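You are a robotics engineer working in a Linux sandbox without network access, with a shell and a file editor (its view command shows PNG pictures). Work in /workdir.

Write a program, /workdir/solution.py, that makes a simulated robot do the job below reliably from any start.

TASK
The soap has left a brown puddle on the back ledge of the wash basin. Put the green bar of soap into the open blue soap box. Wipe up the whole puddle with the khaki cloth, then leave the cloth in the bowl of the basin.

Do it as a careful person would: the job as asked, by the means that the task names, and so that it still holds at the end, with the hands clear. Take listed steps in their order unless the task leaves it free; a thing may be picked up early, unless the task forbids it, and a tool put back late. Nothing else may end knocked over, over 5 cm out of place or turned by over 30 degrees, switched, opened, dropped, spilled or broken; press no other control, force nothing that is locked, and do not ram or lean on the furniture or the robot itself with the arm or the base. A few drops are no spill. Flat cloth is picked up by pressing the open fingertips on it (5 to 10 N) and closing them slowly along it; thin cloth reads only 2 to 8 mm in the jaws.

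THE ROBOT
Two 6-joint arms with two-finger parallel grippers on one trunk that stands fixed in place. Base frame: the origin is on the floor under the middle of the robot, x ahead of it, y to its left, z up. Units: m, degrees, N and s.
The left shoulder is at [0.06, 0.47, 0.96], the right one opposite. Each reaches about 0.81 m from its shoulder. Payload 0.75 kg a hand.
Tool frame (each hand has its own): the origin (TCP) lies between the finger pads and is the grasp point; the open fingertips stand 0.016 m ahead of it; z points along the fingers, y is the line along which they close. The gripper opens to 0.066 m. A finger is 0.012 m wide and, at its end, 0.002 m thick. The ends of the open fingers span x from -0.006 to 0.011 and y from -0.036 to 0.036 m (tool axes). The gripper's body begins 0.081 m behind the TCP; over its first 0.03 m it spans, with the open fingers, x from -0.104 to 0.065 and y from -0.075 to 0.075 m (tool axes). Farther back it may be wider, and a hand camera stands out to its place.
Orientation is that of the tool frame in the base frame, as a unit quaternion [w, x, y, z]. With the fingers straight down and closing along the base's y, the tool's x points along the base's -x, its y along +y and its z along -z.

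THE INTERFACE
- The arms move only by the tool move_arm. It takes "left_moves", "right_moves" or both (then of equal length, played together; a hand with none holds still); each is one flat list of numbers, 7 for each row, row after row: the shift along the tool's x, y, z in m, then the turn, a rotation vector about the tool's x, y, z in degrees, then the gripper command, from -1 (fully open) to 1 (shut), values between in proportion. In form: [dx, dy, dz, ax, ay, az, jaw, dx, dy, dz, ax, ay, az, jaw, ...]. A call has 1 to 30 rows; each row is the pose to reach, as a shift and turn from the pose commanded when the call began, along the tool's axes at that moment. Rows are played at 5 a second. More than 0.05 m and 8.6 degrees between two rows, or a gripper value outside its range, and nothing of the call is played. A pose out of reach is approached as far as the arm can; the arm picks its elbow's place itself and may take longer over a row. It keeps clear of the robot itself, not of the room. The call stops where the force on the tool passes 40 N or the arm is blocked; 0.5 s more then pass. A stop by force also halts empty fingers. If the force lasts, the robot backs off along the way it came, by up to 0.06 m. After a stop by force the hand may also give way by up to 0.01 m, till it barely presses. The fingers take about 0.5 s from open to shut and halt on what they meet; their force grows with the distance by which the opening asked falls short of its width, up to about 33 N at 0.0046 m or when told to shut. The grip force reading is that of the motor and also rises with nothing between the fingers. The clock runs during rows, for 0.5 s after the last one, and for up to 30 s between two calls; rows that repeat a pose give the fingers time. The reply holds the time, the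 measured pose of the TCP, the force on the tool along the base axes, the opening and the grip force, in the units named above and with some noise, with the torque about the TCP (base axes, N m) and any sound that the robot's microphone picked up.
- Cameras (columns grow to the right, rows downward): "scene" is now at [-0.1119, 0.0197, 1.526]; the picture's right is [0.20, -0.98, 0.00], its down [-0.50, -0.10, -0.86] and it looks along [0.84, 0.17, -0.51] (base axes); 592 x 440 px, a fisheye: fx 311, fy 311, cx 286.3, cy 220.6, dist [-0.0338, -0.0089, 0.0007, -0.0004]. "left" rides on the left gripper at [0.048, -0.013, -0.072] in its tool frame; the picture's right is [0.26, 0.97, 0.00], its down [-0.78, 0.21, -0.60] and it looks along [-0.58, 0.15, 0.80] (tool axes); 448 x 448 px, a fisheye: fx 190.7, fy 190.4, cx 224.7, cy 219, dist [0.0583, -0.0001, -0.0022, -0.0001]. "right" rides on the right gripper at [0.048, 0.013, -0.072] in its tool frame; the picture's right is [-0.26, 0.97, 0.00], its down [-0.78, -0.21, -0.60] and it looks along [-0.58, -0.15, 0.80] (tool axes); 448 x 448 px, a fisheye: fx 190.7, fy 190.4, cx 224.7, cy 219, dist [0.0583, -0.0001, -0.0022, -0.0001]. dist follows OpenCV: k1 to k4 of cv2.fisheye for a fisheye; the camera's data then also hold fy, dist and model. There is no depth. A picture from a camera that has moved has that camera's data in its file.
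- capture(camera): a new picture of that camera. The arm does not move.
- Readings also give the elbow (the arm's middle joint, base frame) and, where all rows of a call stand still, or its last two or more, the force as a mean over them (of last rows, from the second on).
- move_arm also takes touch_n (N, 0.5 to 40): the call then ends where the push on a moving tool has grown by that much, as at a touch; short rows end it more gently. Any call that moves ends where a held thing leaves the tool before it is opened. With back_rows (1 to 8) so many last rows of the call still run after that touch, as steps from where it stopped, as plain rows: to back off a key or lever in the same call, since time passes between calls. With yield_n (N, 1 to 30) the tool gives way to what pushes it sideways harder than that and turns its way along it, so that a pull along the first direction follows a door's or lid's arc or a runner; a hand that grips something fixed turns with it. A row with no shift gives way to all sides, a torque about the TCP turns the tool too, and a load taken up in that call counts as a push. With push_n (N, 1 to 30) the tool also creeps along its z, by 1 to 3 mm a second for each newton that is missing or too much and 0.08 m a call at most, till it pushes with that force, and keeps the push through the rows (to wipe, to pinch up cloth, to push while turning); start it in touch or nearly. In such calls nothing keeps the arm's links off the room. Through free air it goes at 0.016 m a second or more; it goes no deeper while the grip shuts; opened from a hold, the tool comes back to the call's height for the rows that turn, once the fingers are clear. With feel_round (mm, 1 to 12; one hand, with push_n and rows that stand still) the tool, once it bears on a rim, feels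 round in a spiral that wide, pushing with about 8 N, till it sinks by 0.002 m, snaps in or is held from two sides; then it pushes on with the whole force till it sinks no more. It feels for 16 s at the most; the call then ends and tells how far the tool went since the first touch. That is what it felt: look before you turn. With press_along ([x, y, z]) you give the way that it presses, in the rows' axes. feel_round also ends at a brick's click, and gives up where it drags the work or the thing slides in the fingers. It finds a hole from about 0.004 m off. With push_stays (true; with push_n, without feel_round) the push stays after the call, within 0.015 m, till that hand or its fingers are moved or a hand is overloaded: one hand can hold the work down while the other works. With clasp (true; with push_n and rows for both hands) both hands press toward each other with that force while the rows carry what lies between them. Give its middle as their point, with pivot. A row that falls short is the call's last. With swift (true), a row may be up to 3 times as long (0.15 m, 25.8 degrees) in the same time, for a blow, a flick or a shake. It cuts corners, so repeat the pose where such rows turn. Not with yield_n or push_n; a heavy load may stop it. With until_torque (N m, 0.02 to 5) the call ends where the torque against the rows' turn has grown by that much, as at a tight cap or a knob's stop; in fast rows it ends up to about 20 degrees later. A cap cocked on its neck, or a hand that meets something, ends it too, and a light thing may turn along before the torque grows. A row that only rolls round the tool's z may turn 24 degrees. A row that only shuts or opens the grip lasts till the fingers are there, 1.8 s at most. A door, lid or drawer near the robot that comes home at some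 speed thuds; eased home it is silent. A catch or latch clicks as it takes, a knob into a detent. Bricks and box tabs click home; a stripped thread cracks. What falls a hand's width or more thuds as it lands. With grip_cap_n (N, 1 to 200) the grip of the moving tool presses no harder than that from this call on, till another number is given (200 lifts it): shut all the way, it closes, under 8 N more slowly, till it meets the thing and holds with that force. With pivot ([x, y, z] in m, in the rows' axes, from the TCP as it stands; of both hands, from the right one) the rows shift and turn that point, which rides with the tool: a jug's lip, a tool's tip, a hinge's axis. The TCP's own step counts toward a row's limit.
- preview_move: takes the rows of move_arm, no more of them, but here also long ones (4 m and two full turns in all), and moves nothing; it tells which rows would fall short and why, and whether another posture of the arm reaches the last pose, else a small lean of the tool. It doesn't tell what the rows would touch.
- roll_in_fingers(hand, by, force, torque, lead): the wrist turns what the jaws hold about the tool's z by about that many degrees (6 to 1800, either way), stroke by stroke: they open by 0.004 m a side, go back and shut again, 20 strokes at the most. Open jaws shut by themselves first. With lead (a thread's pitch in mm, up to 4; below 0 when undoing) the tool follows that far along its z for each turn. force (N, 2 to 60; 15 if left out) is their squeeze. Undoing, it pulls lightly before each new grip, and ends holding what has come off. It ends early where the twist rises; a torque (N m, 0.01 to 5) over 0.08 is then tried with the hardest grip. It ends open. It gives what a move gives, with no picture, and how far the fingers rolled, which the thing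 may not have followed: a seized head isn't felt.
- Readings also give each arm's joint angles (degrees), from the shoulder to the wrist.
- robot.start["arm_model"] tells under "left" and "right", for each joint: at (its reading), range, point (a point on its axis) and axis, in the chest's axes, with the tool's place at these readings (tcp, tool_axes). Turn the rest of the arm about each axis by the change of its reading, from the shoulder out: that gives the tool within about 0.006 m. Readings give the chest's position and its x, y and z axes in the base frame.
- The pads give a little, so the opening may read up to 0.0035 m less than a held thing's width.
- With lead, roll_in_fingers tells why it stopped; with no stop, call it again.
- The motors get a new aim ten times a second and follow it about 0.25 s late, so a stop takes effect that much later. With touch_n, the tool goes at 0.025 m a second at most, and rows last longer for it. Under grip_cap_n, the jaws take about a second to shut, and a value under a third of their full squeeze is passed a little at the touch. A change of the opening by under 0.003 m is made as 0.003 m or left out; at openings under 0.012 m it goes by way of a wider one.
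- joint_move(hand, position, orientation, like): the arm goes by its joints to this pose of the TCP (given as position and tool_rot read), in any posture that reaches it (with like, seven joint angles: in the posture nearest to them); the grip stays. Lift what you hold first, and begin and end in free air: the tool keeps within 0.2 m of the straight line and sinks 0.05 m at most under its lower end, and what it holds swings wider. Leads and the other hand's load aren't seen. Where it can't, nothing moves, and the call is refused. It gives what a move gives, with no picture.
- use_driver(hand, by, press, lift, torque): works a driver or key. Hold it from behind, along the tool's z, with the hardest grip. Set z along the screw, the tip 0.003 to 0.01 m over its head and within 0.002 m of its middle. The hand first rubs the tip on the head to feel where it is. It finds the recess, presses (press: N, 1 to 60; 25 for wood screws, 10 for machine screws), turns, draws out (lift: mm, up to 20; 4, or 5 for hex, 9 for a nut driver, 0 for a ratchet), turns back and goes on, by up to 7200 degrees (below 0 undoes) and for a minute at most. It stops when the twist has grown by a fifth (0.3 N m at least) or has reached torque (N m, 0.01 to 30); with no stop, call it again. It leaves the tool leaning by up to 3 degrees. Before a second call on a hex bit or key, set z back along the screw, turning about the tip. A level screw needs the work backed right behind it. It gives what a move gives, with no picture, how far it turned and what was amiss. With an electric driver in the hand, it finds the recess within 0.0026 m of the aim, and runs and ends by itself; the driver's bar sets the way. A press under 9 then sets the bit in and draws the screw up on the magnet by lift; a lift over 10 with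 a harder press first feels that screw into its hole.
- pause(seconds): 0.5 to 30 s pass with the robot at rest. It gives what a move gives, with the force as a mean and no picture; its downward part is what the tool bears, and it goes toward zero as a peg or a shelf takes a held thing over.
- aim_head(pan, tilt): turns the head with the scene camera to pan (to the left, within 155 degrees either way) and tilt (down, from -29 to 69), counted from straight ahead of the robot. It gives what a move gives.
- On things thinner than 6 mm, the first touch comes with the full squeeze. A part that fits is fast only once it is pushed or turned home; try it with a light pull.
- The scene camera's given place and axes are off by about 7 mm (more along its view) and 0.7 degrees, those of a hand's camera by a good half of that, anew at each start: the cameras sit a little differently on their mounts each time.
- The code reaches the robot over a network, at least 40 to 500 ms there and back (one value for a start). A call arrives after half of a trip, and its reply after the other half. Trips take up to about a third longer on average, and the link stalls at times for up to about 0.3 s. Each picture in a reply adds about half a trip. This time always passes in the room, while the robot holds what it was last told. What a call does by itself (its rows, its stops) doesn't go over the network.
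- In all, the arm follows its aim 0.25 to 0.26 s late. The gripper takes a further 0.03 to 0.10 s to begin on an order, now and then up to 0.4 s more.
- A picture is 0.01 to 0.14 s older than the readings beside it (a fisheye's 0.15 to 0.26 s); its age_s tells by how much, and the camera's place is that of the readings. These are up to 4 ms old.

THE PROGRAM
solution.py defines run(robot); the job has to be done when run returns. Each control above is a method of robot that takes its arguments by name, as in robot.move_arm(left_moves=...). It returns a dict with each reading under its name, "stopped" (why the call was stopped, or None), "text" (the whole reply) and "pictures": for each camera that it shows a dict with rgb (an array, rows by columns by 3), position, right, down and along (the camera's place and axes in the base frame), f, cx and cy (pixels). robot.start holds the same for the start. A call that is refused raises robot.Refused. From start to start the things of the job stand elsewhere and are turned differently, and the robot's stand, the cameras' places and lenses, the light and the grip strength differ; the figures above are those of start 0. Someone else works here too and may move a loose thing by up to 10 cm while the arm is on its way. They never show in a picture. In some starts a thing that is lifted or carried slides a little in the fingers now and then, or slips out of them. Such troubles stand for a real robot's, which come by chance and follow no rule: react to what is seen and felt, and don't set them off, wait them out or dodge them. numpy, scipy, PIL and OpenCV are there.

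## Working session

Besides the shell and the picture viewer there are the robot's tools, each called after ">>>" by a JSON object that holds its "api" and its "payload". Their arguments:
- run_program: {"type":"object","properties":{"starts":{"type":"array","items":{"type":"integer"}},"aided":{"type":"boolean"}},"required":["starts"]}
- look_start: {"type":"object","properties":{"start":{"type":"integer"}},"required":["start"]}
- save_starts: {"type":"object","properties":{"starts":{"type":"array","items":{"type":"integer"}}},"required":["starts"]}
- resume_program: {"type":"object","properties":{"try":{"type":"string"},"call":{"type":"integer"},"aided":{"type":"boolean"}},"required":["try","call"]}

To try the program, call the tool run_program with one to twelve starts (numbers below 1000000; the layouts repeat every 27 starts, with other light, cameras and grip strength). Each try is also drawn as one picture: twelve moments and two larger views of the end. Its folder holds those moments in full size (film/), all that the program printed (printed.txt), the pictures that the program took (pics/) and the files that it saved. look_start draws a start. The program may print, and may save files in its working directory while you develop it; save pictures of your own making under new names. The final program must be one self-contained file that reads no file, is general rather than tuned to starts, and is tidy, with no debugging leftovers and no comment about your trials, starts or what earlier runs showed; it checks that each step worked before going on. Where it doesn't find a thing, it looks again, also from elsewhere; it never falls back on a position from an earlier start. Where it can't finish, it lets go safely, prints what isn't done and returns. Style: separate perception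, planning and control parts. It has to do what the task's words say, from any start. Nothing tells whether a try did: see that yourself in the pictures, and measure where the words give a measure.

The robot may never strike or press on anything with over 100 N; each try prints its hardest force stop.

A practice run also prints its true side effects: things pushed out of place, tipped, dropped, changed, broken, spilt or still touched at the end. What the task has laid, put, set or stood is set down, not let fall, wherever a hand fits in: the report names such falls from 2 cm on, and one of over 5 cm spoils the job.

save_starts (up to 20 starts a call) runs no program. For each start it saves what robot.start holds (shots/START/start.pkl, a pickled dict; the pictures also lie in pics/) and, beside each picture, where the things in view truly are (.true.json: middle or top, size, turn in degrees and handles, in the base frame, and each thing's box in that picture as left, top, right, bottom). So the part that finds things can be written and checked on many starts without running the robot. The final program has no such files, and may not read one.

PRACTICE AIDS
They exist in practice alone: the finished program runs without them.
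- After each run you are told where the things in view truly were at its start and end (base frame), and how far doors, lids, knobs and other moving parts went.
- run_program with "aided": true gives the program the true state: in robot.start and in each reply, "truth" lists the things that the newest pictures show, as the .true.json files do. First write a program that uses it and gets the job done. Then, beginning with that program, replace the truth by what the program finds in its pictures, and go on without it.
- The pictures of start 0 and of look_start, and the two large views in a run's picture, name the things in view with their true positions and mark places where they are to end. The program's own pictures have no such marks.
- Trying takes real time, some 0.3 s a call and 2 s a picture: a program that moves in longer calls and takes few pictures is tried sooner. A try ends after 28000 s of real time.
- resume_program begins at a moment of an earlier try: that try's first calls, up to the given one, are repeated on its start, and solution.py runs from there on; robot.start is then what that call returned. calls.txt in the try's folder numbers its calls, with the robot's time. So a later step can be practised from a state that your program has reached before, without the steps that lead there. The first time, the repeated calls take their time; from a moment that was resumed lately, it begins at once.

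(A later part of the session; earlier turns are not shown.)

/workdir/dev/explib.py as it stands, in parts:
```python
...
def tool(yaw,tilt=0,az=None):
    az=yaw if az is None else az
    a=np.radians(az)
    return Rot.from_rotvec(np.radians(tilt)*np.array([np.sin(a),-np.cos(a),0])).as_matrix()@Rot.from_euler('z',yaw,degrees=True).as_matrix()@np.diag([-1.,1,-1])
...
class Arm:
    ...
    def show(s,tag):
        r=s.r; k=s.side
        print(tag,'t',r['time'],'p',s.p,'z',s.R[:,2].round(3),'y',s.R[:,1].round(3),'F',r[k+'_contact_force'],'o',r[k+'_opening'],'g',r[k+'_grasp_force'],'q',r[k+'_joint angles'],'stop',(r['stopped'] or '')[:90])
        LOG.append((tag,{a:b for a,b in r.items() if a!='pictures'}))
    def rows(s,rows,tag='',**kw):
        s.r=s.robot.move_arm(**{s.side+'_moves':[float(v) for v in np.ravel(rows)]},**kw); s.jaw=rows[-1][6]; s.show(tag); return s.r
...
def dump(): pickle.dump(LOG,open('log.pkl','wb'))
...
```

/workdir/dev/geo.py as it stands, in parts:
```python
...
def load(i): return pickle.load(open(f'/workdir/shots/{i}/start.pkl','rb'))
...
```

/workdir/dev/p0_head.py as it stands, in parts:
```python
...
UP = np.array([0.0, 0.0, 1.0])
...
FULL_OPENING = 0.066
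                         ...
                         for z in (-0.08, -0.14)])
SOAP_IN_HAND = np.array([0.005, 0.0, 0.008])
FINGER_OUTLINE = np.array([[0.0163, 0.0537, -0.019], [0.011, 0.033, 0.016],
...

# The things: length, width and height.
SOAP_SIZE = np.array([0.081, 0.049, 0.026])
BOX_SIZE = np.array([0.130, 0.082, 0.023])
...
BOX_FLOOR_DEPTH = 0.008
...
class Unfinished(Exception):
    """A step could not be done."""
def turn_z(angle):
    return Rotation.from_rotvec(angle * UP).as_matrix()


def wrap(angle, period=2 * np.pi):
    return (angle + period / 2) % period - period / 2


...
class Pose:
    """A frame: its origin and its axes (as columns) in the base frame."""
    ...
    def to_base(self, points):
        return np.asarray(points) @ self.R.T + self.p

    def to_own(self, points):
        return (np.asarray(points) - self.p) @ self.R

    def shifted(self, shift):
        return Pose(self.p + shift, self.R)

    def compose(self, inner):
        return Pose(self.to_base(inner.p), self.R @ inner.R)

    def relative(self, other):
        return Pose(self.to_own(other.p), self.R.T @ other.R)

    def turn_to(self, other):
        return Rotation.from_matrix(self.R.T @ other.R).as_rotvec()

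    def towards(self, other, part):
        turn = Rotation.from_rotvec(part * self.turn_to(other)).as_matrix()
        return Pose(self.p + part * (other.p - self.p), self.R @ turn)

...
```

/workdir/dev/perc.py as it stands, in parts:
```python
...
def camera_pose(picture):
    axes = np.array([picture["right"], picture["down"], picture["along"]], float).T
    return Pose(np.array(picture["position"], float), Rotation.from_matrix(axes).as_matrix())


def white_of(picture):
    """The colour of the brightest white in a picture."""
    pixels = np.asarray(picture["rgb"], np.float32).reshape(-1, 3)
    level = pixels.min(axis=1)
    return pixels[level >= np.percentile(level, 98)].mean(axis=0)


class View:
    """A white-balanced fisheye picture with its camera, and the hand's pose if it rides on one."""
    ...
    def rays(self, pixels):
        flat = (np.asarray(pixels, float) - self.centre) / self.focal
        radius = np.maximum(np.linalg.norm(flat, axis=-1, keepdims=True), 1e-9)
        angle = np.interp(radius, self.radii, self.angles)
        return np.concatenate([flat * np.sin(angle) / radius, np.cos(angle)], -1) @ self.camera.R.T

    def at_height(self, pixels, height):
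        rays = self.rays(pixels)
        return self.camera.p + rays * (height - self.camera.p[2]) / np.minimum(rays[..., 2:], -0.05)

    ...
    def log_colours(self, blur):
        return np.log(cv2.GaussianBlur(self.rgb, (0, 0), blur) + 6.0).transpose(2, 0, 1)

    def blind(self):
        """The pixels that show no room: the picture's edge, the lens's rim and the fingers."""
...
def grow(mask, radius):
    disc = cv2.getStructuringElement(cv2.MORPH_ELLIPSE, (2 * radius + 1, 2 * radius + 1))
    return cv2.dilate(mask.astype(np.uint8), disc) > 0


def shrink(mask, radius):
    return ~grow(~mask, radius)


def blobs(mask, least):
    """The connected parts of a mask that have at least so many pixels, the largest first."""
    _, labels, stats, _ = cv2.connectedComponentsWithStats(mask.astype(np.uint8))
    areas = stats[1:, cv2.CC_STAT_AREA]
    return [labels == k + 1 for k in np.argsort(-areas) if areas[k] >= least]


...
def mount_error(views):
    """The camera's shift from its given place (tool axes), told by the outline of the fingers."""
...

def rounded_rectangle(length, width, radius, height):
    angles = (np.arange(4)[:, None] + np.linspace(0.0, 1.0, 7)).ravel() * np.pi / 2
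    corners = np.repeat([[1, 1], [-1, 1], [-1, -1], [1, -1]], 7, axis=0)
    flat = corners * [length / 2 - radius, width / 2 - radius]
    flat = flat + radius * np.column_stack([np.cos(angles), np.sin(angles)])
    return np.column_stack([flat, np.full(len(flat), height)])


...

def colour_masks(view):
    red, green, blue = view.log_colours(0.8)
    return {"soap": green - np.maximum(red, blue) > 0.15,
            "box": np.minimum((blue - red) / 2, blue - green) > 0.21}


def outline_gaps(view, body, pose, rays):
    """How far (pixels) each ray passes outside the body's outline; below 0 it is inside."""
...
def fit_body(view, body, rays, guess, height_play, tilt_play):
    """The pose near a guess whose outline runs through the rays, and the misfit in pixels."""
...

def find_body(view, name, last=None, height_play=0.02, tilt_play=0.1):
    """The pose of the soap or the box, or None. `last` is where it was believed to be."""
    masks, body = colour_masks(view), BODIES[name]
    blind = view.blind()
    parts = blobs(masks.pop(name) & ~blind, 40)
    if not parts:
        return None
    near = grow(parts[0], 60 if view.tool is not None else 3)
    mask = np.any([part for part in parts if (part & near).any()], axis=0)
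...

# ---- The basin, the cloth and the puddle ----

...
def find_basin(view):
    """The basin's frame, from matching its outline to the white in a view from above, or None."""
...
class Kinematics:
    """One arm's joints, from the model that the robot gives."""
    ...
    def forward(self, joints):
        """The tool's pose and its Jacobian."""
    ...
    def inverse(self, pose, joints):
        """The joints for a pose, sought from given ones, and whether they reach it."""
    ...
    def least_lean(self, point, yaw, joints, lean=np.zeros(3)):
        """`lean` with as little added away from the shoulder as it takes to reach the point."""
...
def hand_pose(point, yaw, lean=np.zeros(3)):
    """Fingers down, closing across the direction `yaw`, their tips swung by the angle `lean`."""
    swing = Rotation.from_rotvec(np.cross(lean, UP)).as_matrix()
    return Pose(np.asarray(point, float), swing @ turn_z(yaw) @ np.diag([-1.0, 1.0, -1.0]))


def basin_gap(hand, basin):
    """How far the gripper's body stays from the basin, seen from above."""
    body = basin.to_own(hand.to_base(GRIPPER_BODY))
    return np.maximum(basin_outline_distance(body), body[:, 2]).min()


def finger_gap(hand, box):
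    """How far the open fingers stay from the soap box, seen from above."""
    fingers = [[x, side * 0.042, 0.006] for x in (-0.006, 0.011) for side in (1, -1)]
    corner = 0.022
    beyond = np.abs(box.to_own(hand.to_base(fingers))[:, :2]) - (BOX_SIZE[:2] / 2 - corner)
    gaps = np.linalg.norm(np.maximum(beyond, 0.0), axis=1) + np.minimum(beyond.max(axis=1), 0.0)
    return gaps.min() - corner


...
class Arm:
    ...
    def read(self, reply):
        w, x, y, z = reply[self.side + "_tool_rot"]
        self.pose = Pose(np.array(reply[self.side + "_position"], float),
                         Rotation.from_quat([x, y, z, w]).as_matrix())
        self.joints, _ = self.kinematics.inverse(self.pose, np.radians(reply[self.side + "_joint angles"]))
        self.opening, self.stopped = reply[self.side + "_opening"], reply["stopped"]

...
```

View /workdir/dev/a.png

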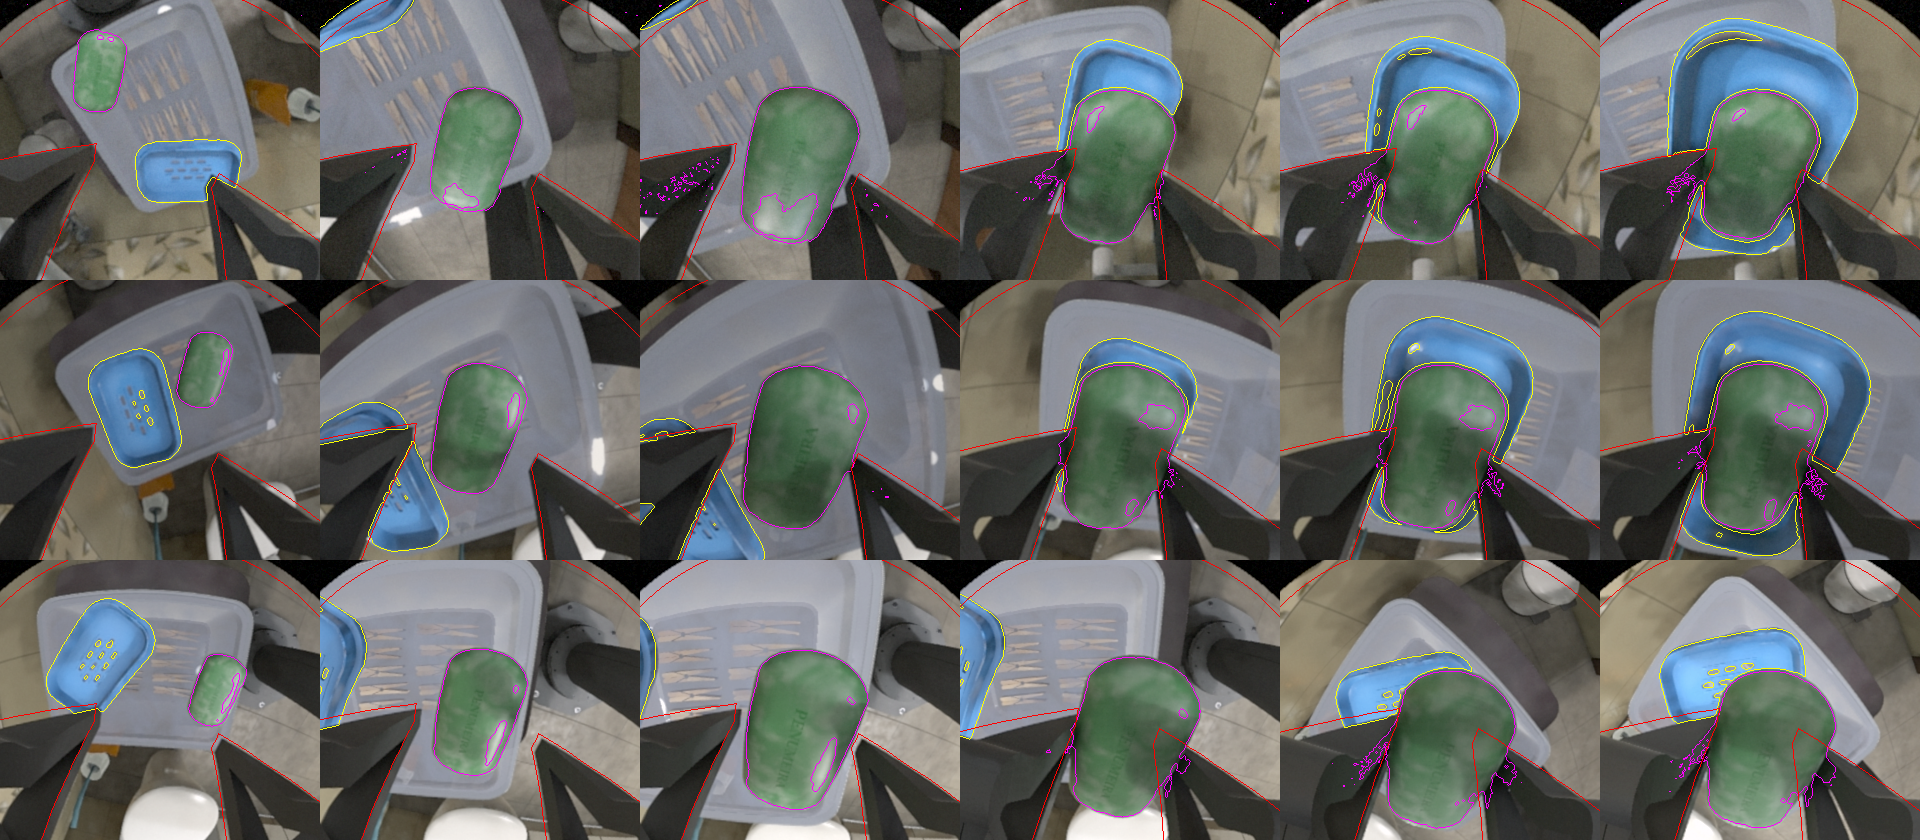

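```bash
cd /workdir/dev; python - <<'E'
s=open('p1_perc.py').read()
a=s.index('def rounded_rectangle'); b=s.index('def colour_masks')
s=s[:a]+'''def oval(length, width, height, squareness):
    """Points round a superellipse at a height."""
    angles = np.linspace(0.0, 2 * np.pi, 48, endpoint=False)
    circle = np.column_stack([np.cos(angles), np.sin(angles)])
    flat = np.sign(circle) * np.abs(circle) ** (2 / squareness) * [length / 2, width / 2]
    return np.column_stack([flat, np.full(len(flat), height)])


def soap_body(length=0.081, width=0.049, squareness=3.5, edge=0.012):
    angles = np.linspace(-np.pi / 2, np.pi / 2, 9)
    insets, heights = 2 * edge * (1 - np.cos(angles)), SOAP_SIZE[2] / 2 * np.sin(angles)
    return np.vstack([oval(length - inset, width - inset, height, squareness)
                      for inset, height in zip(insets, heights)])


def box_body(length=0.130, width=0.082, squareness=5.0, top=0.004, foot=0.012, belt=0.0):
    half = BOX_SIZE[2] / 2
    return np.vstack([oval(length - inset, width - inset, height, squareness)
                      for inset, height in ((top, half), (0.0, belt), (foot, -half))])


BODIES = {"soap": soap_body(), "box": box_body()}


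'''+s[b:]
a=s.index('def find_body'); b=s.index('# ---- The basin, the cloth')
s=s[:a]+'''def filled_hull(pixels, shape):
    hull = cv2.convexHull(np.round(pixels).astype(np.int32))
    return cv2.fillConvexPoly(np.zeros(shape, np.uint8), hull, 1) > 0


def sightings(view, name):
    """For each patch of a thing's colour: the patch, and what may hide more of it."""
    masks, hidden = colour_masks(view), view.blind()
    parts = blobs(masks.pop(name) & ~hidden, 40)
    for other in blobs(masks.popitem()[1] & ~hidden, 40):
        hidden = hidden | filled_hull(np.argwhere(other)[:, ::-1], hidden.shape) & (name == "box") | other
    for part in parts[:3]:
        joined = grow(part | hidden & grow(part, 130 if name == "box" else 1), 3)
        near = blobs(joined, 1)
        near = next(blob for blob in near if (blob & part).any())
        yield np.any([other for other in parts if (other & near).any()], axis=0), hidden


def outline_rays(view, mask, hidden):
    hull = filled_hull(np.argwhere(mask)[:, ::-1], mask.shape)
    rim = grow(hull, 1) & ~shrink(hull, 1) & grow(mask, 2) & ~grow(hidden, 4)
    pixels = np.argwhere(rim)[:, ::-1]
    return view.rays(pixels[::max(1, len(pixels) // 300)])


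'''+s[b:]
open('p1_perc.py','w').write(s)
E
cat p0_head.py p1_perc.py p2_plan.py p3_arm.py > perc.py
cat > shape.py <<'E'
import pickle,sys,geo,glob
from perc import *
import perc
np.set_printoptions(precision=4,suppress=True,linewidth=200)
data={'soap':[],'box':[]}
for d in sorted(glob.glob('../runs/009_*')+glob.glob('../runs/010_*')):
    L=pickle.load(open(d+'/log.pkl','rb'))
    V=[View(pic,white,tool=Pose(*t),opening=op) for tag,pic,t,op,tr,white in L]
    m=mount_error([v for v,l in zip(V,L) if l[0] in('look','hover','boxlook')]); print(d,m*1000)
    for v,l in zip(V,L):
        v.camera=v.camera.shifted(v.tool.R@m)
        T={o['name']:o for o in l[4]}
        for n,tn,tags in(('soap','bar of soap',('look','hover','down','boxlook')),('box','soap box',('look','boxlook','over'))):
            if l[0] not in tags or tn not in T: continue
            if '14' in d and l[0]=='over': continue
            for mask,hid in sightings(v,n):
                r=outline_rays(v,mask,hid)
                if len(r)>100: data[n].append((v,r[::2],Pose(np.array(T[tn]['centre']),turn_z(np.radians(T[tn]['yaw']))),l[0]))
                break
def fit(n,make,x0,scale,hp,tp):
    D=data[n]; k=len(x0)
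    def pose(g,x): return Pose(g.p+x[:3],g.R@turn_z(x[3])@Rotation.from_rotvec([x[4],x[5],0]).as_matrix())
    def res(x):
        body=make(*(x0+x[:k]*scale)); out=[x[:k]*0.5]
        for i,(v,r,g,_) in enumerate(D):
            y=x[k+6*i:k+6*i+6]*[0.01,0.01,0.01,0.1,0.1,0.1]
            gp=outline_gaps(v,body,pose(g,y),r); gp=np.sign(gp)*1.5*np.sqrt(np.log1p((gp/1.5)**2))
            out+=[gp*np.sqrt(50/len(r)),y/[0.03,0.03,hp,1,tp,tp]]
        return np.concatenate(out)
    x=np.zeros(k+6*len(D))
    for i,(v,r,g,_) in enumerate(D):
        P,_=fit_body(v,make(*x0),r,g,0.004,0.05); x[k+6*i:k+6*i+3]=(P.p-g.p)*100; x[k+6*i+3]=wrap(P.yaw-g.yaw)*10
    from scipy.sparse import lil_matrix
    S=lil_matrix((len(res(x)),len(x))); S[:,:k]=1; o=k
    for i,(v,r,g,_) in enumerate(D): S[o:o+len(r)+6,k+6*i:k+6*i+6]=1; o+=len(r)+6
    x=least_squares(res,x,jac_sparsity=S,max_nfev=60,diff_step=None).x
    print(n,x0+x[:k]*scale)
    body=make(*(x0+x[:k]*scale))
    for v,r,g,tag in D:
        P,mis=fit_body(v,body,r,g,0.03,tp); print('  ',tag,((P.p-g.p)*1000).round(1),np.degrees(wrap(P.yaw-g.yaw)).round(1),round(mis,2))
fit('soap',soap_body,np.array([0.081,0.049,3.5,0.012]),np.array([0.002,0.002,1,0.004]),0.003,0.12)
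fit('box',box_body,np.array([0.130,0.082,5,0.004,0.012,0]),np.array([0.003,0.003,1,0.004,0.005,0.005]),0.003,0.06)
E
time python shape.py
```

```text
../runs/009_start0 [ 2.1981  2.669  -2.7121]
../runs/009_start14 [ 2.0728 -3.1757 -0.8022]
../runs/009_start7 [1.9519 1.125  0.1538]
soap [0.0796 0.0478 3.5153 0.007 ]
   look [-4.1  8.   4.4] 2.2 0.54
   hover [3.2 5.8 1.5] 1.5 0.68
   hover [3.6 4.4 0.4] 1.7 0.78
   down [ 4.   3.3 -0.6] 0.8 0.96
   look [-1.9  0.1  5.2] 3.0 0.49
   hover [-0.6  6.1  1.7] 4.1 0.59
   hover [1.2 6.1 0.2] 5.5 0.56
   down [ 2.   5.7 -0.5] 3.4 1.1
   look [ 3.7  9.4 -5.2] -0.9 0.45
   hover [ 0.7  1.7 -2.4] -2.3 0.57
   hover [ 1.  -0.1 -2.6] -4.2 0.71
   down [-1.1 -1.2 -3.1] -3.2 0.89
box [ 0.1296  0.0809  4.2093  0.0068  0.012  -0.0031]
   look [-8.2  8.  -1.4] 0.3 0.51
   over [-1.6  7.7  5.4] 1.7 0.56
   over [-0.4  7.1 -1.4] 2.9 0.6
   over [ 1.1  7.1 -1.4] 1.8 1.06
   look [-4.8  9.2  1.3] 3.5 0.42
   look [3.6 5.8 2.2] -3.1 0.62
   over [ 1.3  0.7 -1.8] -2.1 0.51
   over [ 0.2 -1.1 -2.8] -2.0 0.76
   over [-0.3 -1.8 -3.7] -2.2 0.94
real	0m4.753s
user	0m4.378s
sys	0m0.219s
```

```bash
cd /workdir/dev; python - <<'E'
s=open('p1_perc.py').read()
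a=s.index('def oval'); b=s.index('# ---- The basin, the cloth')
s=s[:a]+'''def oval(length, width, height, squareness):
    """Points round a superellipse at a height."""
    angles = np.linspace(0.0, 2 * np.pi, 48, endpoint=False)
    circle = np.column_stack([np.cos(angles), np.sin(angles)])
    flat = np.sign(circle) * np.abs(circle) ** (2 / squareness) * [length / 2, width / 2]
    return np.column_stack([flat, np.full(len(flat), height)])


def soap_body(length=0.0796, width=0.0478, squareness=3.5, edge=0.007):
    angles = np.linspace(-np.pi / 2, np.pi / 2, 9)
    insets, heights = 2 * edge * (1 - np.cos(angles)), SOAP_SIZE[2] / 2 * np.sin(angles)
    return np.vstack([oval(length - inset, width - inset, height, squareness)
                      for inset, height in zip(insets, heights)])


def box_body(length=0.1296, width=0.081, squareness=4.2, top=0.0068, foot=0.012, belt=-0.003):
    half = BOX_SIZE[2] / 2
    return np.vstack([oval(length - inset, width - inset, height, squareness)
                      for inset, height in ((top, half), (0.0, belt), (foot, -half))])


BODIES = {"soap": soap_body(), "box": box_body()}


def colour_masks(view):
    red, green, blue = view.log_colours(0.8)
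    return {"soap": green - np.maximum(red, blue) > 0.15,
            "box": np.minimum((blue - red) / 2, blue - green) > 0.21}


def pixels_of(mask):
    return np.argwhere(mask)[:, ::-1]


def cone_gaps(view, rays, corners):
    """How far (pixels) each ray passes outside the convex cone of some directions."""
    axis = (corners / np.linalg.norm(corners, axis=1)[:, None]).mean(axis=0)
    frame = np.linalg.svd(axis[None])[2]
    frame *= np.sign(frame[0] @ axis)
    seen, corners = (v[:, 1:] / np.maximum(v[:, :1], 1e-3) for v in (rays @ frame.T, corners @ frame.T))
    hull = corners[cv2.convexHull(corners.astype(np.float32), returnPoints=False)[:, 0]]
    edges = np.roll(hull, -1, axis=0) - hull
    normals = edges[:, ::-1] * [1, -1] / np.maximum(np.linalg.norm(edges, axis=1), 1e-12)[:, None]
    return (seen @ normals.T - (hull * normals).sum(axis=1)).max(axis=1) * view.focal[0]


def outline_gaps(view, body, pose, rays):
    return cone_gaps(view, rays, pose.to_base(body) - view.camera.p)


def sightings(view, name, height):
    """For the largest patches of a thing's colour: its mask, and what may hide more of it."""
    masks, hidden = colour_masks(view), view.blind()
    if name == "box":
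        for soap in blobs(masks["soap"] & ~hidden, 100)[:1]:
            hull = cv2.convexHull(pixels_of(soap).astype(np.int32))
            hidden = cv2.fillConvexPoly(hidden.astype(np.uint8), hull, 1) > 0
    parts = blobs(masks[name] & ~hidden, 30)
    places = [view.at_height(pixels_of(part).mean(axis=0), height) for part in parts]
    reach = np.ptp(BODIES[name][:, 0]) * (1.0 if name == "box" else 0.5)
    for place in places[:3]:
        yield np.any([part for part, other in zip(parts, places)
                      if np.linalg.norm(other - place) < reach], axis=0), hidden


def outline_rays(view, mask, hidden):
    """Rays along the mask's convex outline, where that is the thing's own."""
    rim = grow(mask, 1) & ~shrink(mask, 1)
    rays = view.rays(pixels_of(rim))
    rays = rays[(cone_gaps(view, rays, rays) > -3.5) & ~grow(hidden, 4)[rim]]
    return rays[::max(1, len(rays) // 200)]


def fit_body(view, body, rays, guess, height_play, tilt_play):
    """The pose near a guess whose outline runs through the rays, and the misfit in pixels."""
    def pose_of(x):
        tilt = Rotation.from_rotvec([x[4], x[5], 0.0]).as_matrix()
        return Pose(guess.p + x[:3], turn_z(guess.yaw + x[3]) @ tilt)

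    def residuals(x, softness):
        gaps = outline_gaps(view, body, pose_of(x), rays)
        gaps = np.sign(gaps) * softness * np.sqrt(np.log1p((gaps / softness) ** 2))
        priors = x / [0.1, 0.1, height_play, 1.0, tilt_play, tilt_play]
        return np.concatenate([gaps * np.sqrt(25 / len(rays)), priors])

    x = np.zeros(6)
    for softness in (12.0, 1.5):
        x = least_squares(residuals, x, args=(softness,), x_scale=[0.01] * 3 + [0.2] * 3,
                          ftol=1e-4, max_nfev=25).x
    pose = pose_of(x)
    return pose, np.minimum(np.abs(outline_gaps(view, body, pose, rays)), 8.0).mean()


def overlap(view, body, pose, mask, hidden):
    """How well the body covers the mask's hull and nothing else that is in view (0 to 1)."""
    sparse = np.zeros_like(mask)
    sparse[::3, ::3] = True
    rays = view.rays(pixels_of(sparse & ~hidden))
    expected = outline_gaps(view, body, pose, rays) < 0
    seen = cone_gaps(view, rays, view.rays(pixels_of(mask & ~shrink(mask, 1)))) < 0.5
    return (expected & seen).sum() / max((expected | seen).sum(), 1)


def level_guess(view, body, mask, height):
    """A level pose from the mask's middle and long axis; its size tells the height if need be."""
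    pixels = pixels_of(mask)
    if height is None:
        spread = view.at_height(pixels, view.camera.p[2] - 1.0)[:, :2].astype(np.float32)
        area = cv2.contourArea(cv2.convexHull(body[:, :2].astype(np.float32)))
        height = view.camera.p[2] - np.sqrt(area / max(cv2.contourArea(cv2.convexHull(spread)), 1e-6))
    points = view.at_height(pixels, height)
    long_axis = np.linalg.eigh(np.cov(points[:, :2].T))[1][:, 1]
    return Pose(points.mean(axis=0), turn_z(np.arctan2(long_axis[1], long_axis[0])))


def find_body(view, name, last=None, height_play=0.02, tilt_play=0.1):
    """The pose of the soap or the box, or None. `last` is where it was believed to be."""
    body, height = BODIES[name], None if last is None else last.p[2]
    for mask, hidden in sightings(view, name, height or view.camera.p[2] - 0.3):
        rays = outline_rays(view, mask, hidden)
        if len(rays) < 30:
            continue
        level = level_guess(view, body, mask, height)
        guesses = [last] * (last is not None) + [level, Pose(level.p, level.R @ turn_z(np.pi / 2))]
        best, least = None, 3.0
        for guess in guesses:
            pose, misfit = fit_body(view, body, rays, guess, height_play if last else 0.1, tilt_play)
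            misfit += 8 * (1 - overlap(view, body, pose, mask, hidden))
            if misfit < least - 0.2 and pose.p[2] > LOWEST_REACH:
                best, least = pose, misfit
            if least < 1.3:
                break
        if best is not None:
            return best
    return None


'''+s[b:]
open('p1_perc.py','w').write(s)
s=open('p0_head.py').read()
s=s.replace('''# The things: length''','''LOWEST_REACH = 0.5

# The things: length''')
open('p0_head.py','w').write(s)
E
cat p0_head.py p1_perc.py p2_plan.py p3_arm.py > perc.py; python shape.py | grep -v '^   '
cat > t3.py <<'E'
import pickle,sys,geo,glob,time
from perc import *
np.set_printoptions(precision=1,suppress=True,linewidth=200)
for d in sorted(glob.glob('../runs/009_*')):
    L=pickle.load(open(d+'/log.pkl','rb'))
    V=[View(pic,white,tool=Pose(*t),opening=op) for tag,pic,t,op,tr,white in L]
    m=mount_error([v for v,l in zip(V,L) if l[0] in('look','hover','boxlook')]); print(d,m*1000)
    for v,l in zip(V,L):
        v.camera=v.camera.shifted(v.tool.R@m)
        T={o['name']:o for o in l[4]}; out='%6s'%l[0]; t0=time.time()
        for n,tn,hp,tp in(('soap','bar of soap',0.02,0.1),('box','soap box',0.003,0.05)):
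            if tn not in T: out+=' | notruth'; continue
            G=Pose(np.array(T[tn]['centre']),turn_z(np.radians(T[tn]['yaw'])))
            for g in(G.shifted([0.01,0.01,0]),Pose(G.p+[0.06,-0.05,0],G.R@turn_z(0.6))):
                P=find_body(v,n,g,hp,tp)
                out+=' | %-26s'%('none' if P is None else '%s %5.1f'%((P.p-G.p)*1000,np.degrees(wrap(P.yaw-G.yaw,np.pi))))
        print(out,'%.2f'%(time.time()-t0))
E
python t3.py
```

```text
../runs/009_start0 [ 2.1981  2.669  -2.7121]
../runs/009_start0 [ 2.2  2.7 -2.7]
  look | [-4.4  6.5  2.1]   1.7     | [-4.4  6.5  2.1]   1.7     | [-7.6  7.9 -2.2]   0.5     | [-7.6  7.9 -2.2]   0.5     0.14
 hover | [3.1 6.  0. ]   1.0        | [ 3.1  6.  -0. ]   1.0     | [-0.3  7.5 -0.2]  -0.2     | [-0.3  7.5 -0.2]  -0.2     0.17
 hover | [ 3.5  4.5 -0. ]   1.6     | [ 3.5  4.5 -0. ]   1.6     | [ 0.7  6.1 -0.3]  -1.3     | [ 0.7  6.1 -0.3]  -1.3     0.43
  down | [ 3.8  3.  -1.4]   3.4     | [ 3.8  3.  -1.4]   3.4     | none                       | none                       0.28
  shut | [ 3.7  3.5 -3.1]   1.9     | [ 3.7  3.5 -3.1]   1.9     | none                       | none                       0.28
  lift | [ 2.8  3.8 -3.1]   2.5     | [ 2.8  3.8 -3.1]   2.5     | [ 1.2  7.  -0.2]   0.0     | [ 1.2  7.  -0.2]   0.0     0.21
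  over | [ 1.1  5.6 -2.8]   0.3     | [ 1.1  5.6 -2.8]   0.3     | [-1.3  7.6  3.1]   1.6     | [-1.3  7.6  3.1]   1.6     0.32
  over | [ 1.8  4.9 -3.3]   0.9     | [ 1.8  4.9 -3.3]   0.9     | [ 0.1  6.5 -1. ]   1.8     | [ 0.1  6.5 -1. ]   1.8     0.33
  over | [ 1.3  5.7 -4.1]   0.9     | [ 1.2  5.7 -4.1]   0.7     | [ 1.5  7.6 -2.5]   3.2     | [ 1.5  7.6 -2.5]   3.2     0.30
  open | [ 1.1  5.9 -1.9]   1.5     | [ 1.1  5.9 -1.9]   1.5     | [ 1.2  7.7 -2.5]   2.9     | [ 1.2  7.7 -2.5]   2.9     0.26
    up | [ 0.8  6.2 -4.1]   0.8     | [ 0.8  6.2 -4.1]   0.8     | [ 0.1  7.1 -2.5]   2.3     | [ 0.2  7.1 -2.5]   2.3     0.14
../runs/009_start14 [ 2.1 -3.2 -0.8]
  look | [-3.1  0.1  3.4]   3.1     | [-3.   0.1  3.4]   3.2     | [-4.3  9.3 -0.8]   3.7     | [-4.3  9.3 -0.8]   3.7     0.15
 hover | [-0.7  6.4  0.2]   4.0     | [-0.7  6.4  0.2]   4.0     | [-1.9 16.5 -4.4]   3.5     | [-1.9 16.5 -4.4]   3.5     0.19
 hover | [0.7 6.1 0.5]   4.8        | [0.7 6.  0.5]   4.8        | [  6.1 -14.2  10.8] -80.9  | [  6.1 -14.2  10.8] -80.9  0.33
  down | [ 2.   5.7 -0.8]   3.4     | [ 2.   5.7 -0.7]   3.4     | [ 1.6 13.2 -1. ]   0.4     | [ 1.6 13.2 -1. ]   0.4     0.62
  shut | [ 1.   4.7 -1.4]   5.4     | [ 1.1  4.7 -1.4]   5.1     | [-0.6 15.  -0.1]   1.4     | [-0.7 15.  -0. ]   1.4     0.53
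  lift | [ 0.5  4.8 -2. ]   6.3     | [ 0.5  4.8 -2. ]   6.3     | [-1.  16.3 -3.9]   3.2     | [-1.  16.3 -3.9]   3.2     0.32
  over | [ 2.8  4.5 -2.6]   3.9     | [ 2.8  4.5 -2.6]   3.9     | [-2.8  4.2 -2.5]   3.6     | [-2.8  4.2 -2.5]   3.6     0.40
  over | [ 3.   3.9 -2.5]   4.0     | [ 3.   3.9 -2.5]   3.9     | [-1.3  5.6 -2. ]   4.2     | [-1.3  5.6 -2. ]   4.2     0.33
  over | [ 4.   3.9 -1.1]   4.7     | [ 4.   3.9 -1.1]   4.7     | [ 3.4  5.1 -2.4]   4.9     | [ 3.4  5.1 -2.4]   4.9     0.52
  open | [3.9 3.8 1.2]   5.3        | [3.9 3.8 1.2]   5.3        | [ 3.4  3.  -1.8]   4.7     | [ 3.4  3.  -1.8]   4.7     0.31
    up | [-0.5  5.1 -0.4]   5.6     | [-0.5  5.1 -0.4]   5.6     | [-0.5  3.5 -1.5]   4.6     | [-0.5  3.5 -1.5]   4.6     0.14
../runs/009_start7 [2.  1.1 0.2]
  look | [ 3.1  9.7 -6.7]  -1.2     | [ 3.1  9.7 -6.7]  -1.2     | [2.8 6.2 1.9]  -2.0        | [2.8 6.2 1.9]  -2.0        0.17
 hover | [ 0.8  1.9 -3.3]  -2.5     | [ 0.8  1.9 -3.3]  -2.5     | [ 1.3 -2.6 -0.2]  -2.7     | [ 1.3 -2.6 -0.2]  -2.7     0.15
 hover | [ 0.6  0.2 -3.2]  -3.0     | [ 0.6  0.2 -3.2]  -3.0     | [ 1.9 -4.5  0.6]  -2.2     | [ 1.9 -4.5  0.6]  -2.2     0.15
  down | [-1.3 -1.1 -4.3]  -3.8     | [-1.  -1.3 -4. ]  -4.0     | [ 0.7 -5.4  1. ]  -2.7     | [ 0.7 -5.4  1. ]  -2.7     0.32
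  shut | [-2.2 -1.3 -4.6]  -2.4     | [-1.8 -1.4 -5. ]  -3.3     | [-1.1 -5.6  0.5]  -4.1     | [-1.1 -5.6  0.5]  -4.1     0.51
  lift | [-2.  -0.9 -4.7]  -2.0     | [-1.8 -1.  -4.9]  -2.4     | [ 2.8 -1.9  0.2]  -3.9     | [ 2.8 -1.9  0.2]  -3.9     0.35
  over | [-1.6 -2.8 -4.2]  -1.5     | [-1.6 -2.8 -4.2]  -1.5     | [ 1.   0.7 -2.4]  -1.6     | [ 1.   0.7 -2.4]  -1.6     0.68
  over | [-0.7 -3.  -4.5]  -2.9     | [-0.4 -3.  -4.7]  -3.6     | [-0.2 -1.3 -3.5]  -1.7     | [-0.2 -1.3 -3.5]  -1.7     0.72
  over | [ 0.  -3.4 -5.8]  -3.3     | [ 0.  -3.4 -5.8]  -3.3     | [ 0.2 -1.4 -3.7]  -2.7     | [ 0.2 -1.4 -3.7]  -2.7     0.36
  open | [-0.5 -3.  -1.8]  -2.5     | [-0.2 -3.  -2.1]  -3.1     | [-1.3 -2.1 -4.2]  -2.4     | [-1.3 -2.1 -4.2]  -2.4     0.52
    up | [-0.1 -1.6 -2.8]  -0.8     | [-0.1 -1.6 -2.8]  -0.8     | [ 0.1 -1.3 -4.6]  -0.8     | [ 0.1 -1.3 -4.6]  -0.8     0.54Traceback (most recent call last):
  File "/workdir/dev/shape.py", line 16, in <module>
    for mask,hid in sightings(v,n):
                    ~~~~~~~~~^^^^^
TypeError: sightings() missing 1 required positional argument: 'height'
```

```bash
cd /workdir/dev; python - <<'E'
s=open('p2_plan.py').read()
a=s.index('def finger_gap')
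s=s[:a]+'''def finger_gaps(hand, box):
    """How far each open finger (+y, -y) stays from the soap box, seen from above."""
    fingers = [[[x, side * 0.042, 0.006] for x in (-0.006, 0.011)] for side in (1, -1)]
    corner = 0.026
    beyond = np.abs(box.to_own(hand.to_base(fingers))[..., :2]) - (BOX_SIZE[:2] / 2 - corner)
    gaps = np.linalg.norm(np.maximum(beyond, 0.0), axis=-1) + np.minimum(beyond.max(axis=-1), 0.0)
    return gaps.min(axis=1) - corner


def soap_seat(box):
    """Where the soap's middle is when it lies in the box."""
    return box.p + UP * (SOAP_SIZE[2] / 2 - BOX_FLOOR_DEPTH)


def lies_in_box(soap, box):
    offset = (soap.p - soap_seat(box)) @ turn_z(box.yaw)
    return (np.all(np.abs(offset) < [0.019, 0.011, 0.015])
            and abs(wrap(soap.yaw - box.yaw, np.pi)) < np.radians(25))


def holding(point, yaw, lean, held=SOAP_IN_HAND):
    """The hand's pose that brings the place `held` (tool axes) to a point."""
    axes = hand_pose(point, yaw, lean).R
    return Pose(point - axes @ held, axes)


def crowding(hand, basin):
    """A cost for coming near the basin."""
    return 60 * max(0.0, 0.04 - basin_gap(hand, basin))


def plan_soap_drop(kinematics, joints, box, basin, held=SOAP_IN_HAND):
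    """The best pose for setting the soap in the box and its cost; None if it is out of reach."""
    hand, best, least = kinematics.forward(joints)[0], None, np.inf
    for yaw in (box.yaw, box.yaw + np.pi):
        lean = kinematics.least_lean(soap_seat(box), yaw, joints)
        if lean is not None:
            drop = holding(soap_seat(box), yaw, lean, held)
            cost = (0.3 * np.linalg.norm(hand.turn_to(drop)) + crowding(drop, basin)
                    + 2 * np.linalg.norm(drop.R[2] - hand.R[2]))
            if cost < least:
                best, least = drop, cost
    return best, least


def plan_soap_grasp(kinematics, joints, soap, box, basin):
    """The best pose for taking the soap on to the box; None if it is out of reach."""
    hand, best, least = kinematics.forward(joints)[0], None, np.inf
    for yaw in (soap.yaw, soap.yaw + np.pi):
        lean = kinematics.least_lean(soap.p, yaw, joints)
        if lean is not None:
            grasp = holding(soap.p, yaw, lean)
            _, onward = plan_soap_drop(kinematics, kinematics.inverse(grasp, joints)[0], box, basin)
            cost = 0.3 * np.linalg.norm(hand.turn_to(grasp)) + crowding(grasp, basin) + onward
            if cost < least:
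                best, least = grasp, cost
    if best is None:
        return None
    plus, minus = np.clip(-finger_gaps(best, box), 0.0, 0.006)
    return best.shifted(best.R[:, 1] * (minus - plus))
'''
open('p2_plan.py','w').write(s)
s=open('p0_head.py').read()
s=s.replace('SOAP_IN_HAND = np.array([0.005, 0.0, 0.008])','SOAP_IN_HAND = np.array([0.005, 0.0, 0.011])')
open('p0_head.py','w').write(s)
E
cat > p3_arm.py <<'E'


# ======================================================================================
# Control
# ======================================================================================

STILL = Pose(np.zeros(3), np.eye(3))


def steps_between(start, goal, length, angle):
    return int(np.ceil(max(np.linalg.norm(goal.p - start.p) / length,
                           np.linalg.norm(start.turn_to(goal)) / angle, 1e-6)))


class Arm:
    """Moves one hand to given readings, making up for the sag and friction of its joints.

    A joint's command lies SAG off its place, and up to `play` ahead along the way it last went.
    `lead` tells how much of that play is taken up, from -1 to 1.
    """
    SAG = np.radians([0.0, -0.7, 0.0, 0.0, 0.0, -0.7, 0.17])
    PLAY = np.radians([0.15, 1.0, 0.01, 0.37, 0.07, 0.18, 0.16])

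    def __init__(self, robot, side):
        self.robot, self.side = robot, side
        self.kinematics = Kinematics(robot.start, side)
        self.play, self.lead, self.jaw = self.PLAY, np.zeros(7), -1.0
        self.read(robot.start)

    def read(self, reply):
        w, x, y, z = reply[self.side + "_tool_rot"]
        self.pose = Pose(np.array(reply[self.side + "_position"], float),
                         Rotation.from_quat([x, y, z, w]).as_matrix())
        angles = np.radians(reply[self.side + "_joint angles"])
        self.joints, _ = self.kinematics.inverse(self.pose, angles)
        self.opening, self.stopped = reply[self.side + "_opening"], reply["stopped"]

    def command(self, joints, lead):
        return self.kinematics.forward(joints + self.SAG + lead * self.play)[0]

    def send(self, rows, **options):
        """Plays rows of (pose relative to the present command, jaw)."""
        numbers = [float(number) for pose, jaw in rows for number in
                   (*pose.p, *Rotation.from_matrix(pose.R).as_rotvec(degrees=True), jaw)]
        self.jaw = rows[-1][1]
        self.read(self.robot.move_arm(**{self.side + "_moves": numbers}, **options))

    def travel(self, goal, step):
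        """One straight move, or as much of it as fits in a call."""
        start, joints, lead = self.pose, self.joints, self.lead
        commands = [self.command(joints, lead)]
        count = steps_between(start, goal, step, step * 4.5)
        for k in range(1, count + 1):
            reached, _ = self.kinematics.inverse(start.towards(goal, k / count), joints)
            joints, lead = reached, np.clip(lead + 20 * (reached - joints) / self.play, -1.0, 1.0)
            last, command = commands[-1], self.command(joints, lead)
            parts = steps_between(last, command, max(step * 1.5, 0.015), 0.14)
            commands += [last.towards(command, (j + 1) / parts) for j in range(parts)]
            if len(commands) > 24:
                break
        self.send([(commands[0].relative(pose), self.jaw) for pose in commands[1:30] + commands[-1:]])
        if count <= 2 and not self.stopped:
            overshoot = (self.joints - joints) * (lead - self.lead) / 2
            self.play = np.clip(self.play - 0.4 * overshoot, 0.6 * self.PLAY, 1.2 * self.PLAY)
        self.lead = lead

    def move(self, goal, within=0.005, step=0.025, tries=5):
        """Goes straight to a pose; tells whether the hand got there."""
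        for _ in range(tries):
            self.travel(goal, step)
            off = np.linalg.norm(goal.p - self.pose.p)
            turn = np.linalg.norm(self.pose.turn_to(goal))
            if self.stopped or off < within and turn < 0.04:
                break
        return not self.stopped and off < within + 0.006 and turn < 0.1

    def rise(self, height, step=0.015):
        """Goes straight up to a height, unless it is there already."""
        if self.pose.p[2] < height - 0.005:
            self.move(self.pose.shifted((height - self.pose.p[2]) * UP), 0.008, step)

    def set_opening(self, opening, rows=4, **options):
        """Moves the fingers evenly over so many rows, then gives them time."""
        first, last = 1 - 2 * np.clip(np.array([self.opening, opening]) / FULL_OPENING, 0.0, 1.0)
        jaws = np.linspace(first, last, rows + 1)[1:]
        self.send([(STILL, jaw) for jaw in (*jaws, last, last)], **options)


class Eyes:
    """Takes pictures and hands them on as views, with the hands' cameras in their true places."""

    def __init__(self, robot, arms):
        self.robot = robot
        pictures = robot.start["pictures"]
        self.whites = {name: white_of(picture) for name, picture in pictures.items()}
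        self.mounts = {arm: camera_pose(pictures[arm.side]).relative(arm.pose) for arm in arms}
        self.samples = {arm: [] for arm in arms}
        self.shifts = {arm: np.zeros(3) for arm in arms}

    def scene(self, pan, tilt):
        self.robot.aim_head(pan=float(pan), tilt=float(tilt))
        return View(self.robot.capture(camera="scene")["pictures"]["scene"], self.whites["scene"])

    def hand(self, arm, calibrate=False):
        """With `calibrate`, the fingers are open and free, and the view helps place the camera."""
        picture = self.robot.capture(camera=arm.side)["pictures"][arm.side]
        white, camera = self.whites[arm.side], camera_pose(picture)
        tool = camera.compose(self.mounts[arm])
        if calibrate and len(self.samples[arm]) < 5:
            self.samples[arm].append(View(picture, white, camera, tool, arm.opening))
            self.shifts[arm] = mount_error(self.samples[arm])
        return View(picture, white, camera.shifted(tool.R @ self.shifts[arm]), tool, arm.opening)
E
cat > p4_soap.py <<'E'


class SoapStep:
    """Puts the soap into its box."""
    TRIES = 5
    CARRY_HEIGHT = 0.036

    def __init__(self, arm, eyes, basin):
        self.arm, self.eyes, self.basin = arm, eyes, basin
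        self.soap = self.box = None

    def run(self):
        self.survey()
        for _ in range(self.TRIES):
            if lies_in_box(self.soap, self.box):
                return
            if self.take() and self.carry():
                self.release()
            self.withdraw()
            self.survey()
        if not lies_in_box(self.soap, self.box):
            raise Unfinished("the soap does not lie in its box")

    def spot(self, view):
        """Notes what the view shows of the soap and the box; tells whether it shows both."""
        soap, box = find_body(view, "soap", self.soap), find_body(view, "box", self.box)
        self.soap, self.box = soap or self.soap, box or self.box
        return soap is not None and box is not None

    def look_down(self, height, shift=0.0):
        """A view from above the middle between the soap and the box."""
        arm, known = self.arm, [thing.p for thing in (self.soap, self.box) if thing is not None]
        point = np.mean(known, axis=0) + height * UP + shift
        pose = plan_lookout(arm.kinematics, arm.joints, point)
        if pose is not None:
            arm.rise(pose.p[2] - 0.03)
            arm.move(pose, 0.01)
        return self.eyes.hand(arm, calibrate=True)

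    def survey(self):
        """Finds both things from above; if need be from higher up, from aside and by the head."""
        if self.soap is None:
            self.spot(self.eyes.hand(self.arm))
        for height, aside, pan in ((0.15, 0.0, 10), (0.22, 0.05, 40), (0.22, -0.05, -20), (0.3, 0.0, 10)):
            if self.soap or self.box:
                if self.spot(self.look_down(height, np.array([aside, 0.0, 0.0]))):
                    return
            self.spot(self.eyes.scene(pan, 55))
        raise Unfinished("the soap and its box were not both found")

    def take(self):
        """Comes down on the soap, looking afresh at each height, and grips it."""
        arm, heights, level = self.arm, (0.06, 0.03, 0.0), 0
        for _ in range(9):
            grasp = plan_soap_grasp(arm.kinematics, arm.joints, self.soap, self.box, self.basin)
            if grasp is None:
                raise Unfinished("the soap or its box is out of reach")
            arm.rise(grasp.p[2] + heights[level])
            arrived = arm.move(grasp.shifted(heights[level] * UP), (0.006, 0.003, 0.002)[level],
                               (0.025, 0.015, 0.01)[level], (5, 4, 2)[level])
            soap = find_body(self.eyes.hand(arm, calibrate=level < 2), "soap", self.soap)
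            if soap is None:
                return False
            off = np.abs((soap.p - self.soap.p) @ grasp.R)
            turned = abs(wrap(soap.yaw - self.soap.yaw, np.pi))
            self.soap = soap
            if not arrived or off.max() > 0.03 or turned > 0.4:
                level = 0
            elif level == 0 or np.all(off < [0.012, 0.007, 0.007]) and turned < 0.15:
                level += 1
            else:
                level = 1
            if level == len(heights):
                arm.set_opening(0.0, rows=8)
                return self.holds_soap()
        return False

    def holds_soap(self):
        return 0.75 * SOAP_SIZE[1] < self.arm.opening < SOAP_SIZE[1] + 0.002

    def soap_in_hand(self, view):
        """Where the soap's middle is taken to be (tool axes), so that the fingertips stay clear."""
        expected = Pose(view.tool.to_base(SOAP_IN_HAND), turn_z(view.tool.yaw))
        soap = find_body(view, "soap", expected, height_play=0.006)
        held = SOAP_IN_HAND if soap is None else view.tool.to_own(soap.p)
        return np.clip(held, [-0.03, -0.002, SOAP_IN_HAND[2] - 0.001], [0.04, 0.002, 0.025])

    def carry(self):
        """Carries the soap low to the box and lowers it in, looking afresh at each height."""
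        arm, heights, level = self.arm, (self.CARRY_HEIGHT, 0.02, 0.003), 0
        held = SOAP_IN_HAND
        for _ in range(9):
            drop, _ = plan_soap_drop(arm.kinematics, arm.joints, self.box, self.basin, held)
            if drop is None:
                raise Unfinished("the soap box is out of reach")
            arm.rise(drop.p[2] + heights[level], step=0.012)
            if self.holds_soap():
                arm.move(drop.shifted(heights[level] * UP), (0.005, 0.003, 0.002)[level],
                         (0.018, 0.01, 0.006)[level], (5, 4, 2)[level])
            if not self.holds_soap():
                return False
            if level == 2:
                return True
            view = self.eyes.hand(arm)
            box = find_body(view, "box", self.box, 0.005, 0.05) or self.seek_box()
            held = self.soap_in_hand(view)
            off = np.abs((view.tool.to_base(held) - box.p) @ turn_z(box.yaw))[:2]
            turned = abs(wrap(box.yaw - view.tool.yaw, np.pi))
            self.box = box
            aligned = np.all(off < [0.012, 0.008]) and turned < 0.15 and not arm.stopped
            level = level + 1 if aligned else 0
        return False

    def seek_box(self):
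        """Looks for the box from higher up and by the head while the hand holds the soap."""
        for height in (0.08, 0.13):
            self.arm.rise(self.box.p[2] + height)
            box = (find_body(self.eyes.hand(self.arm), "box", self.box, 0.005, 0.05)
                   or find_body(self.eyes.scene(10, 55), "box", self.box, 0.005, 0.05))
            if box is not None:
                return box
        raise Unfinished("the soap box was not found again")

    def release(self):
        """Opens only a little, as fingers spread inside the box would lift it."""
        arm, seated = self.arm, self.arm.pose
        for clearance in (0.004, 0.001):
            arm.set_opening(SOAP_SIZE[1] + clearance, rows=3)
            arm.rise(seated.p[2] + 0.025, step=0.006)
            box = find_body(self.eyes.hand(arm), "box", self.box, 0.02, 0.05)
            if box is None or box.p[2] < self.box.p[2] + 0.014:
                break
            arm.move(seated, 0.003, 0.008, 2)
        self.soap = Pose(soap_seat(self.box), self.box.R)

    def withdraw(self):
        """Opens the hand; soap that it still holds is first put back where it was taken."""
        arm = self.arm
        if arm.jaw > 0 and self.holds_soap():
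            back = Pose(self.soap.p - arm.pose.R @ SOAP_IN_HAND + 0.002 * UP, arm.pose.R)
            if np.linalg.norm((back.p - arm.pose.p)[:2]) > 0.01:
                arm.rise(back.p[2] + self.CARRY_HEIGHT)
                arm.move(back.shifted(self.CARRY_HEIGHT * UP))
            arm.move(back, 0.003, 0.01, 2)
        elif arm.opening < 0.75 * SOAP_SIZE[1]:
            arm.rise(self.box.p[2] + 0.05)
        arm.set_opening(FULL_OPENING)
E
python - <<'E'
s=open('/workdir/dev/p2_plan.py').read()
s=s.replace('''def basin_gap(''','''def plan_lookout(kinematics, joints, point):
    """A pose that looks down from a point without turning the hand far; None if out of reach."""
    yaw = wrap(kinematics.forward(joints)[0].yaw + np.pi)
    point = point + 0.035 * turn_z(yaw)[:, 0]
    lean = kinematics.least_lean(point, yaw, joints)
    return None if lean is None else hand_pose(point, yaw, lean)


def basin_gap(''')
open('/workdir/dev/p2_plan.py','w').write(s)
E
cat > dbg.py <<'E'


# ---------------- development only ----------------
import pickle, sys
np.set_printoptions(precision=4,suppress=True,linewidth=200)
LOG=[]; TRAV=[]
def _truth(r):
    o=''
    for t in r.get('truth',[]) or []:
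        if t['name'] in('bar of soap','soap box'): o+=' %s%s %s/%s'%(t['name'][-4:],t['centre'],t['yaw'],t['tilt'])
        if t['name']=='khaki wiping cloth': o+=' cloth%s top %s'%(t['centre'],t['top_z'])
    return o
def _caller():
    f=sys._getframe(2); n=[]
    while f and len(n)<3:
        if not f.f_code.co_name.startswith('_'): n.append(f.f_code.co_name)
        f=f.f_back
    return '/'.join(n[::-1])
class _Robot:
    def __init__(s,r): s._r=r; s.start=r.start; s.Refused=r.Refused; s.n=0; s.last=None
    def __getattr__(s,k):
        f=getattr(s._r,k)
        def _g(**kw):
            r=f(**kw); s.n+=1; s.last=r
            if k=='move_arm':
                side='left' if 'left_moves' in kw else 'right'
                print('%3d %5.1f %-26s %s n%2d p%s o%.4f F%s %s %s'%(s.n,r['time'],_caller()[:-5],side[0],len(kw[side+'_moves'])//7,np.array(r[side+'_position']),r[side+'_opening'],np.round(r[side+'_contact_force']).astype(int),{a:b for a,b in kw.items() if a in('push_n',)} or '',(r['stopped'] or '')[:100]))
            elif k=='capture': print('%3d       %-26s cap %s%s'%(s.n,_caller(),kw['camera'],_truth(r)))
            return r
        return _g
def _wrap_fn(name,show):
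    f=globals()[name]
    def _g(*a,**k):
        r=f(*a,**k); print('            %s ->'%name,show(r,*a)); return r
    globals()[name]=_g
_pose=lambda r:None if r is None else '%s yaw %.0f'%(r.p,np.degrees(r.yaw))
_wrap_fn('find_body',lambda r,v,n,*a:'%s %s'%(n,_pose(r))+(' tool %s'%(v.tool.to_own(r.p)*1000).round(1) if r and v.tool else ''))
_wrap_fn('mount_error',lambda r,*a:(r*1000).round(1))
_wrap_fn('find_basin',lambda r,*a:_pose(r))
_oi=View.__init__
def _vi(s,picture,white,camera=None,tool=None,opening=FULL_OPENING):
    _oi(s,picture,white,camera,tool,opening)
    LOG.append(dict(n=_R[0].n,who=_caller(),pic=picture,white=white,camera=camera and (camera.p,camera.R),tool=tool and (tool.p,tool.R),opening=opening,truth=_R[0].last and _R[0].last.get('truth')))
View.__init__=_vi
_R=[None]; _run=run
def run(robot):
    _R[0]=_Robot(robot)
    try: _run(_R[0])
    finally: pickle.dump(LOG,open('log.pkl','wb'))
E
cat > x2.py <<'E'


def run(robot):
    arms=Arm(robot,'left'),Arm(robot,'right'); eyes=Eyes(robot,arms)
    basin=find_basin(eyes.scene(-12,45))
    try: SoapStep(arms[0],eyes,basin).run()
    except Unfinished as e: print('UNFINISHED',e)
    print('play',np.degrees(arms[0].play))
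E
cat p0_head.py p1_perc.py p2_plan.py p3_arm.py p4_soap.py > perc.py; cat perc.py x2.py dbg.py > ../solution.py; python -c "import perc"
```

```text
(no output)
```

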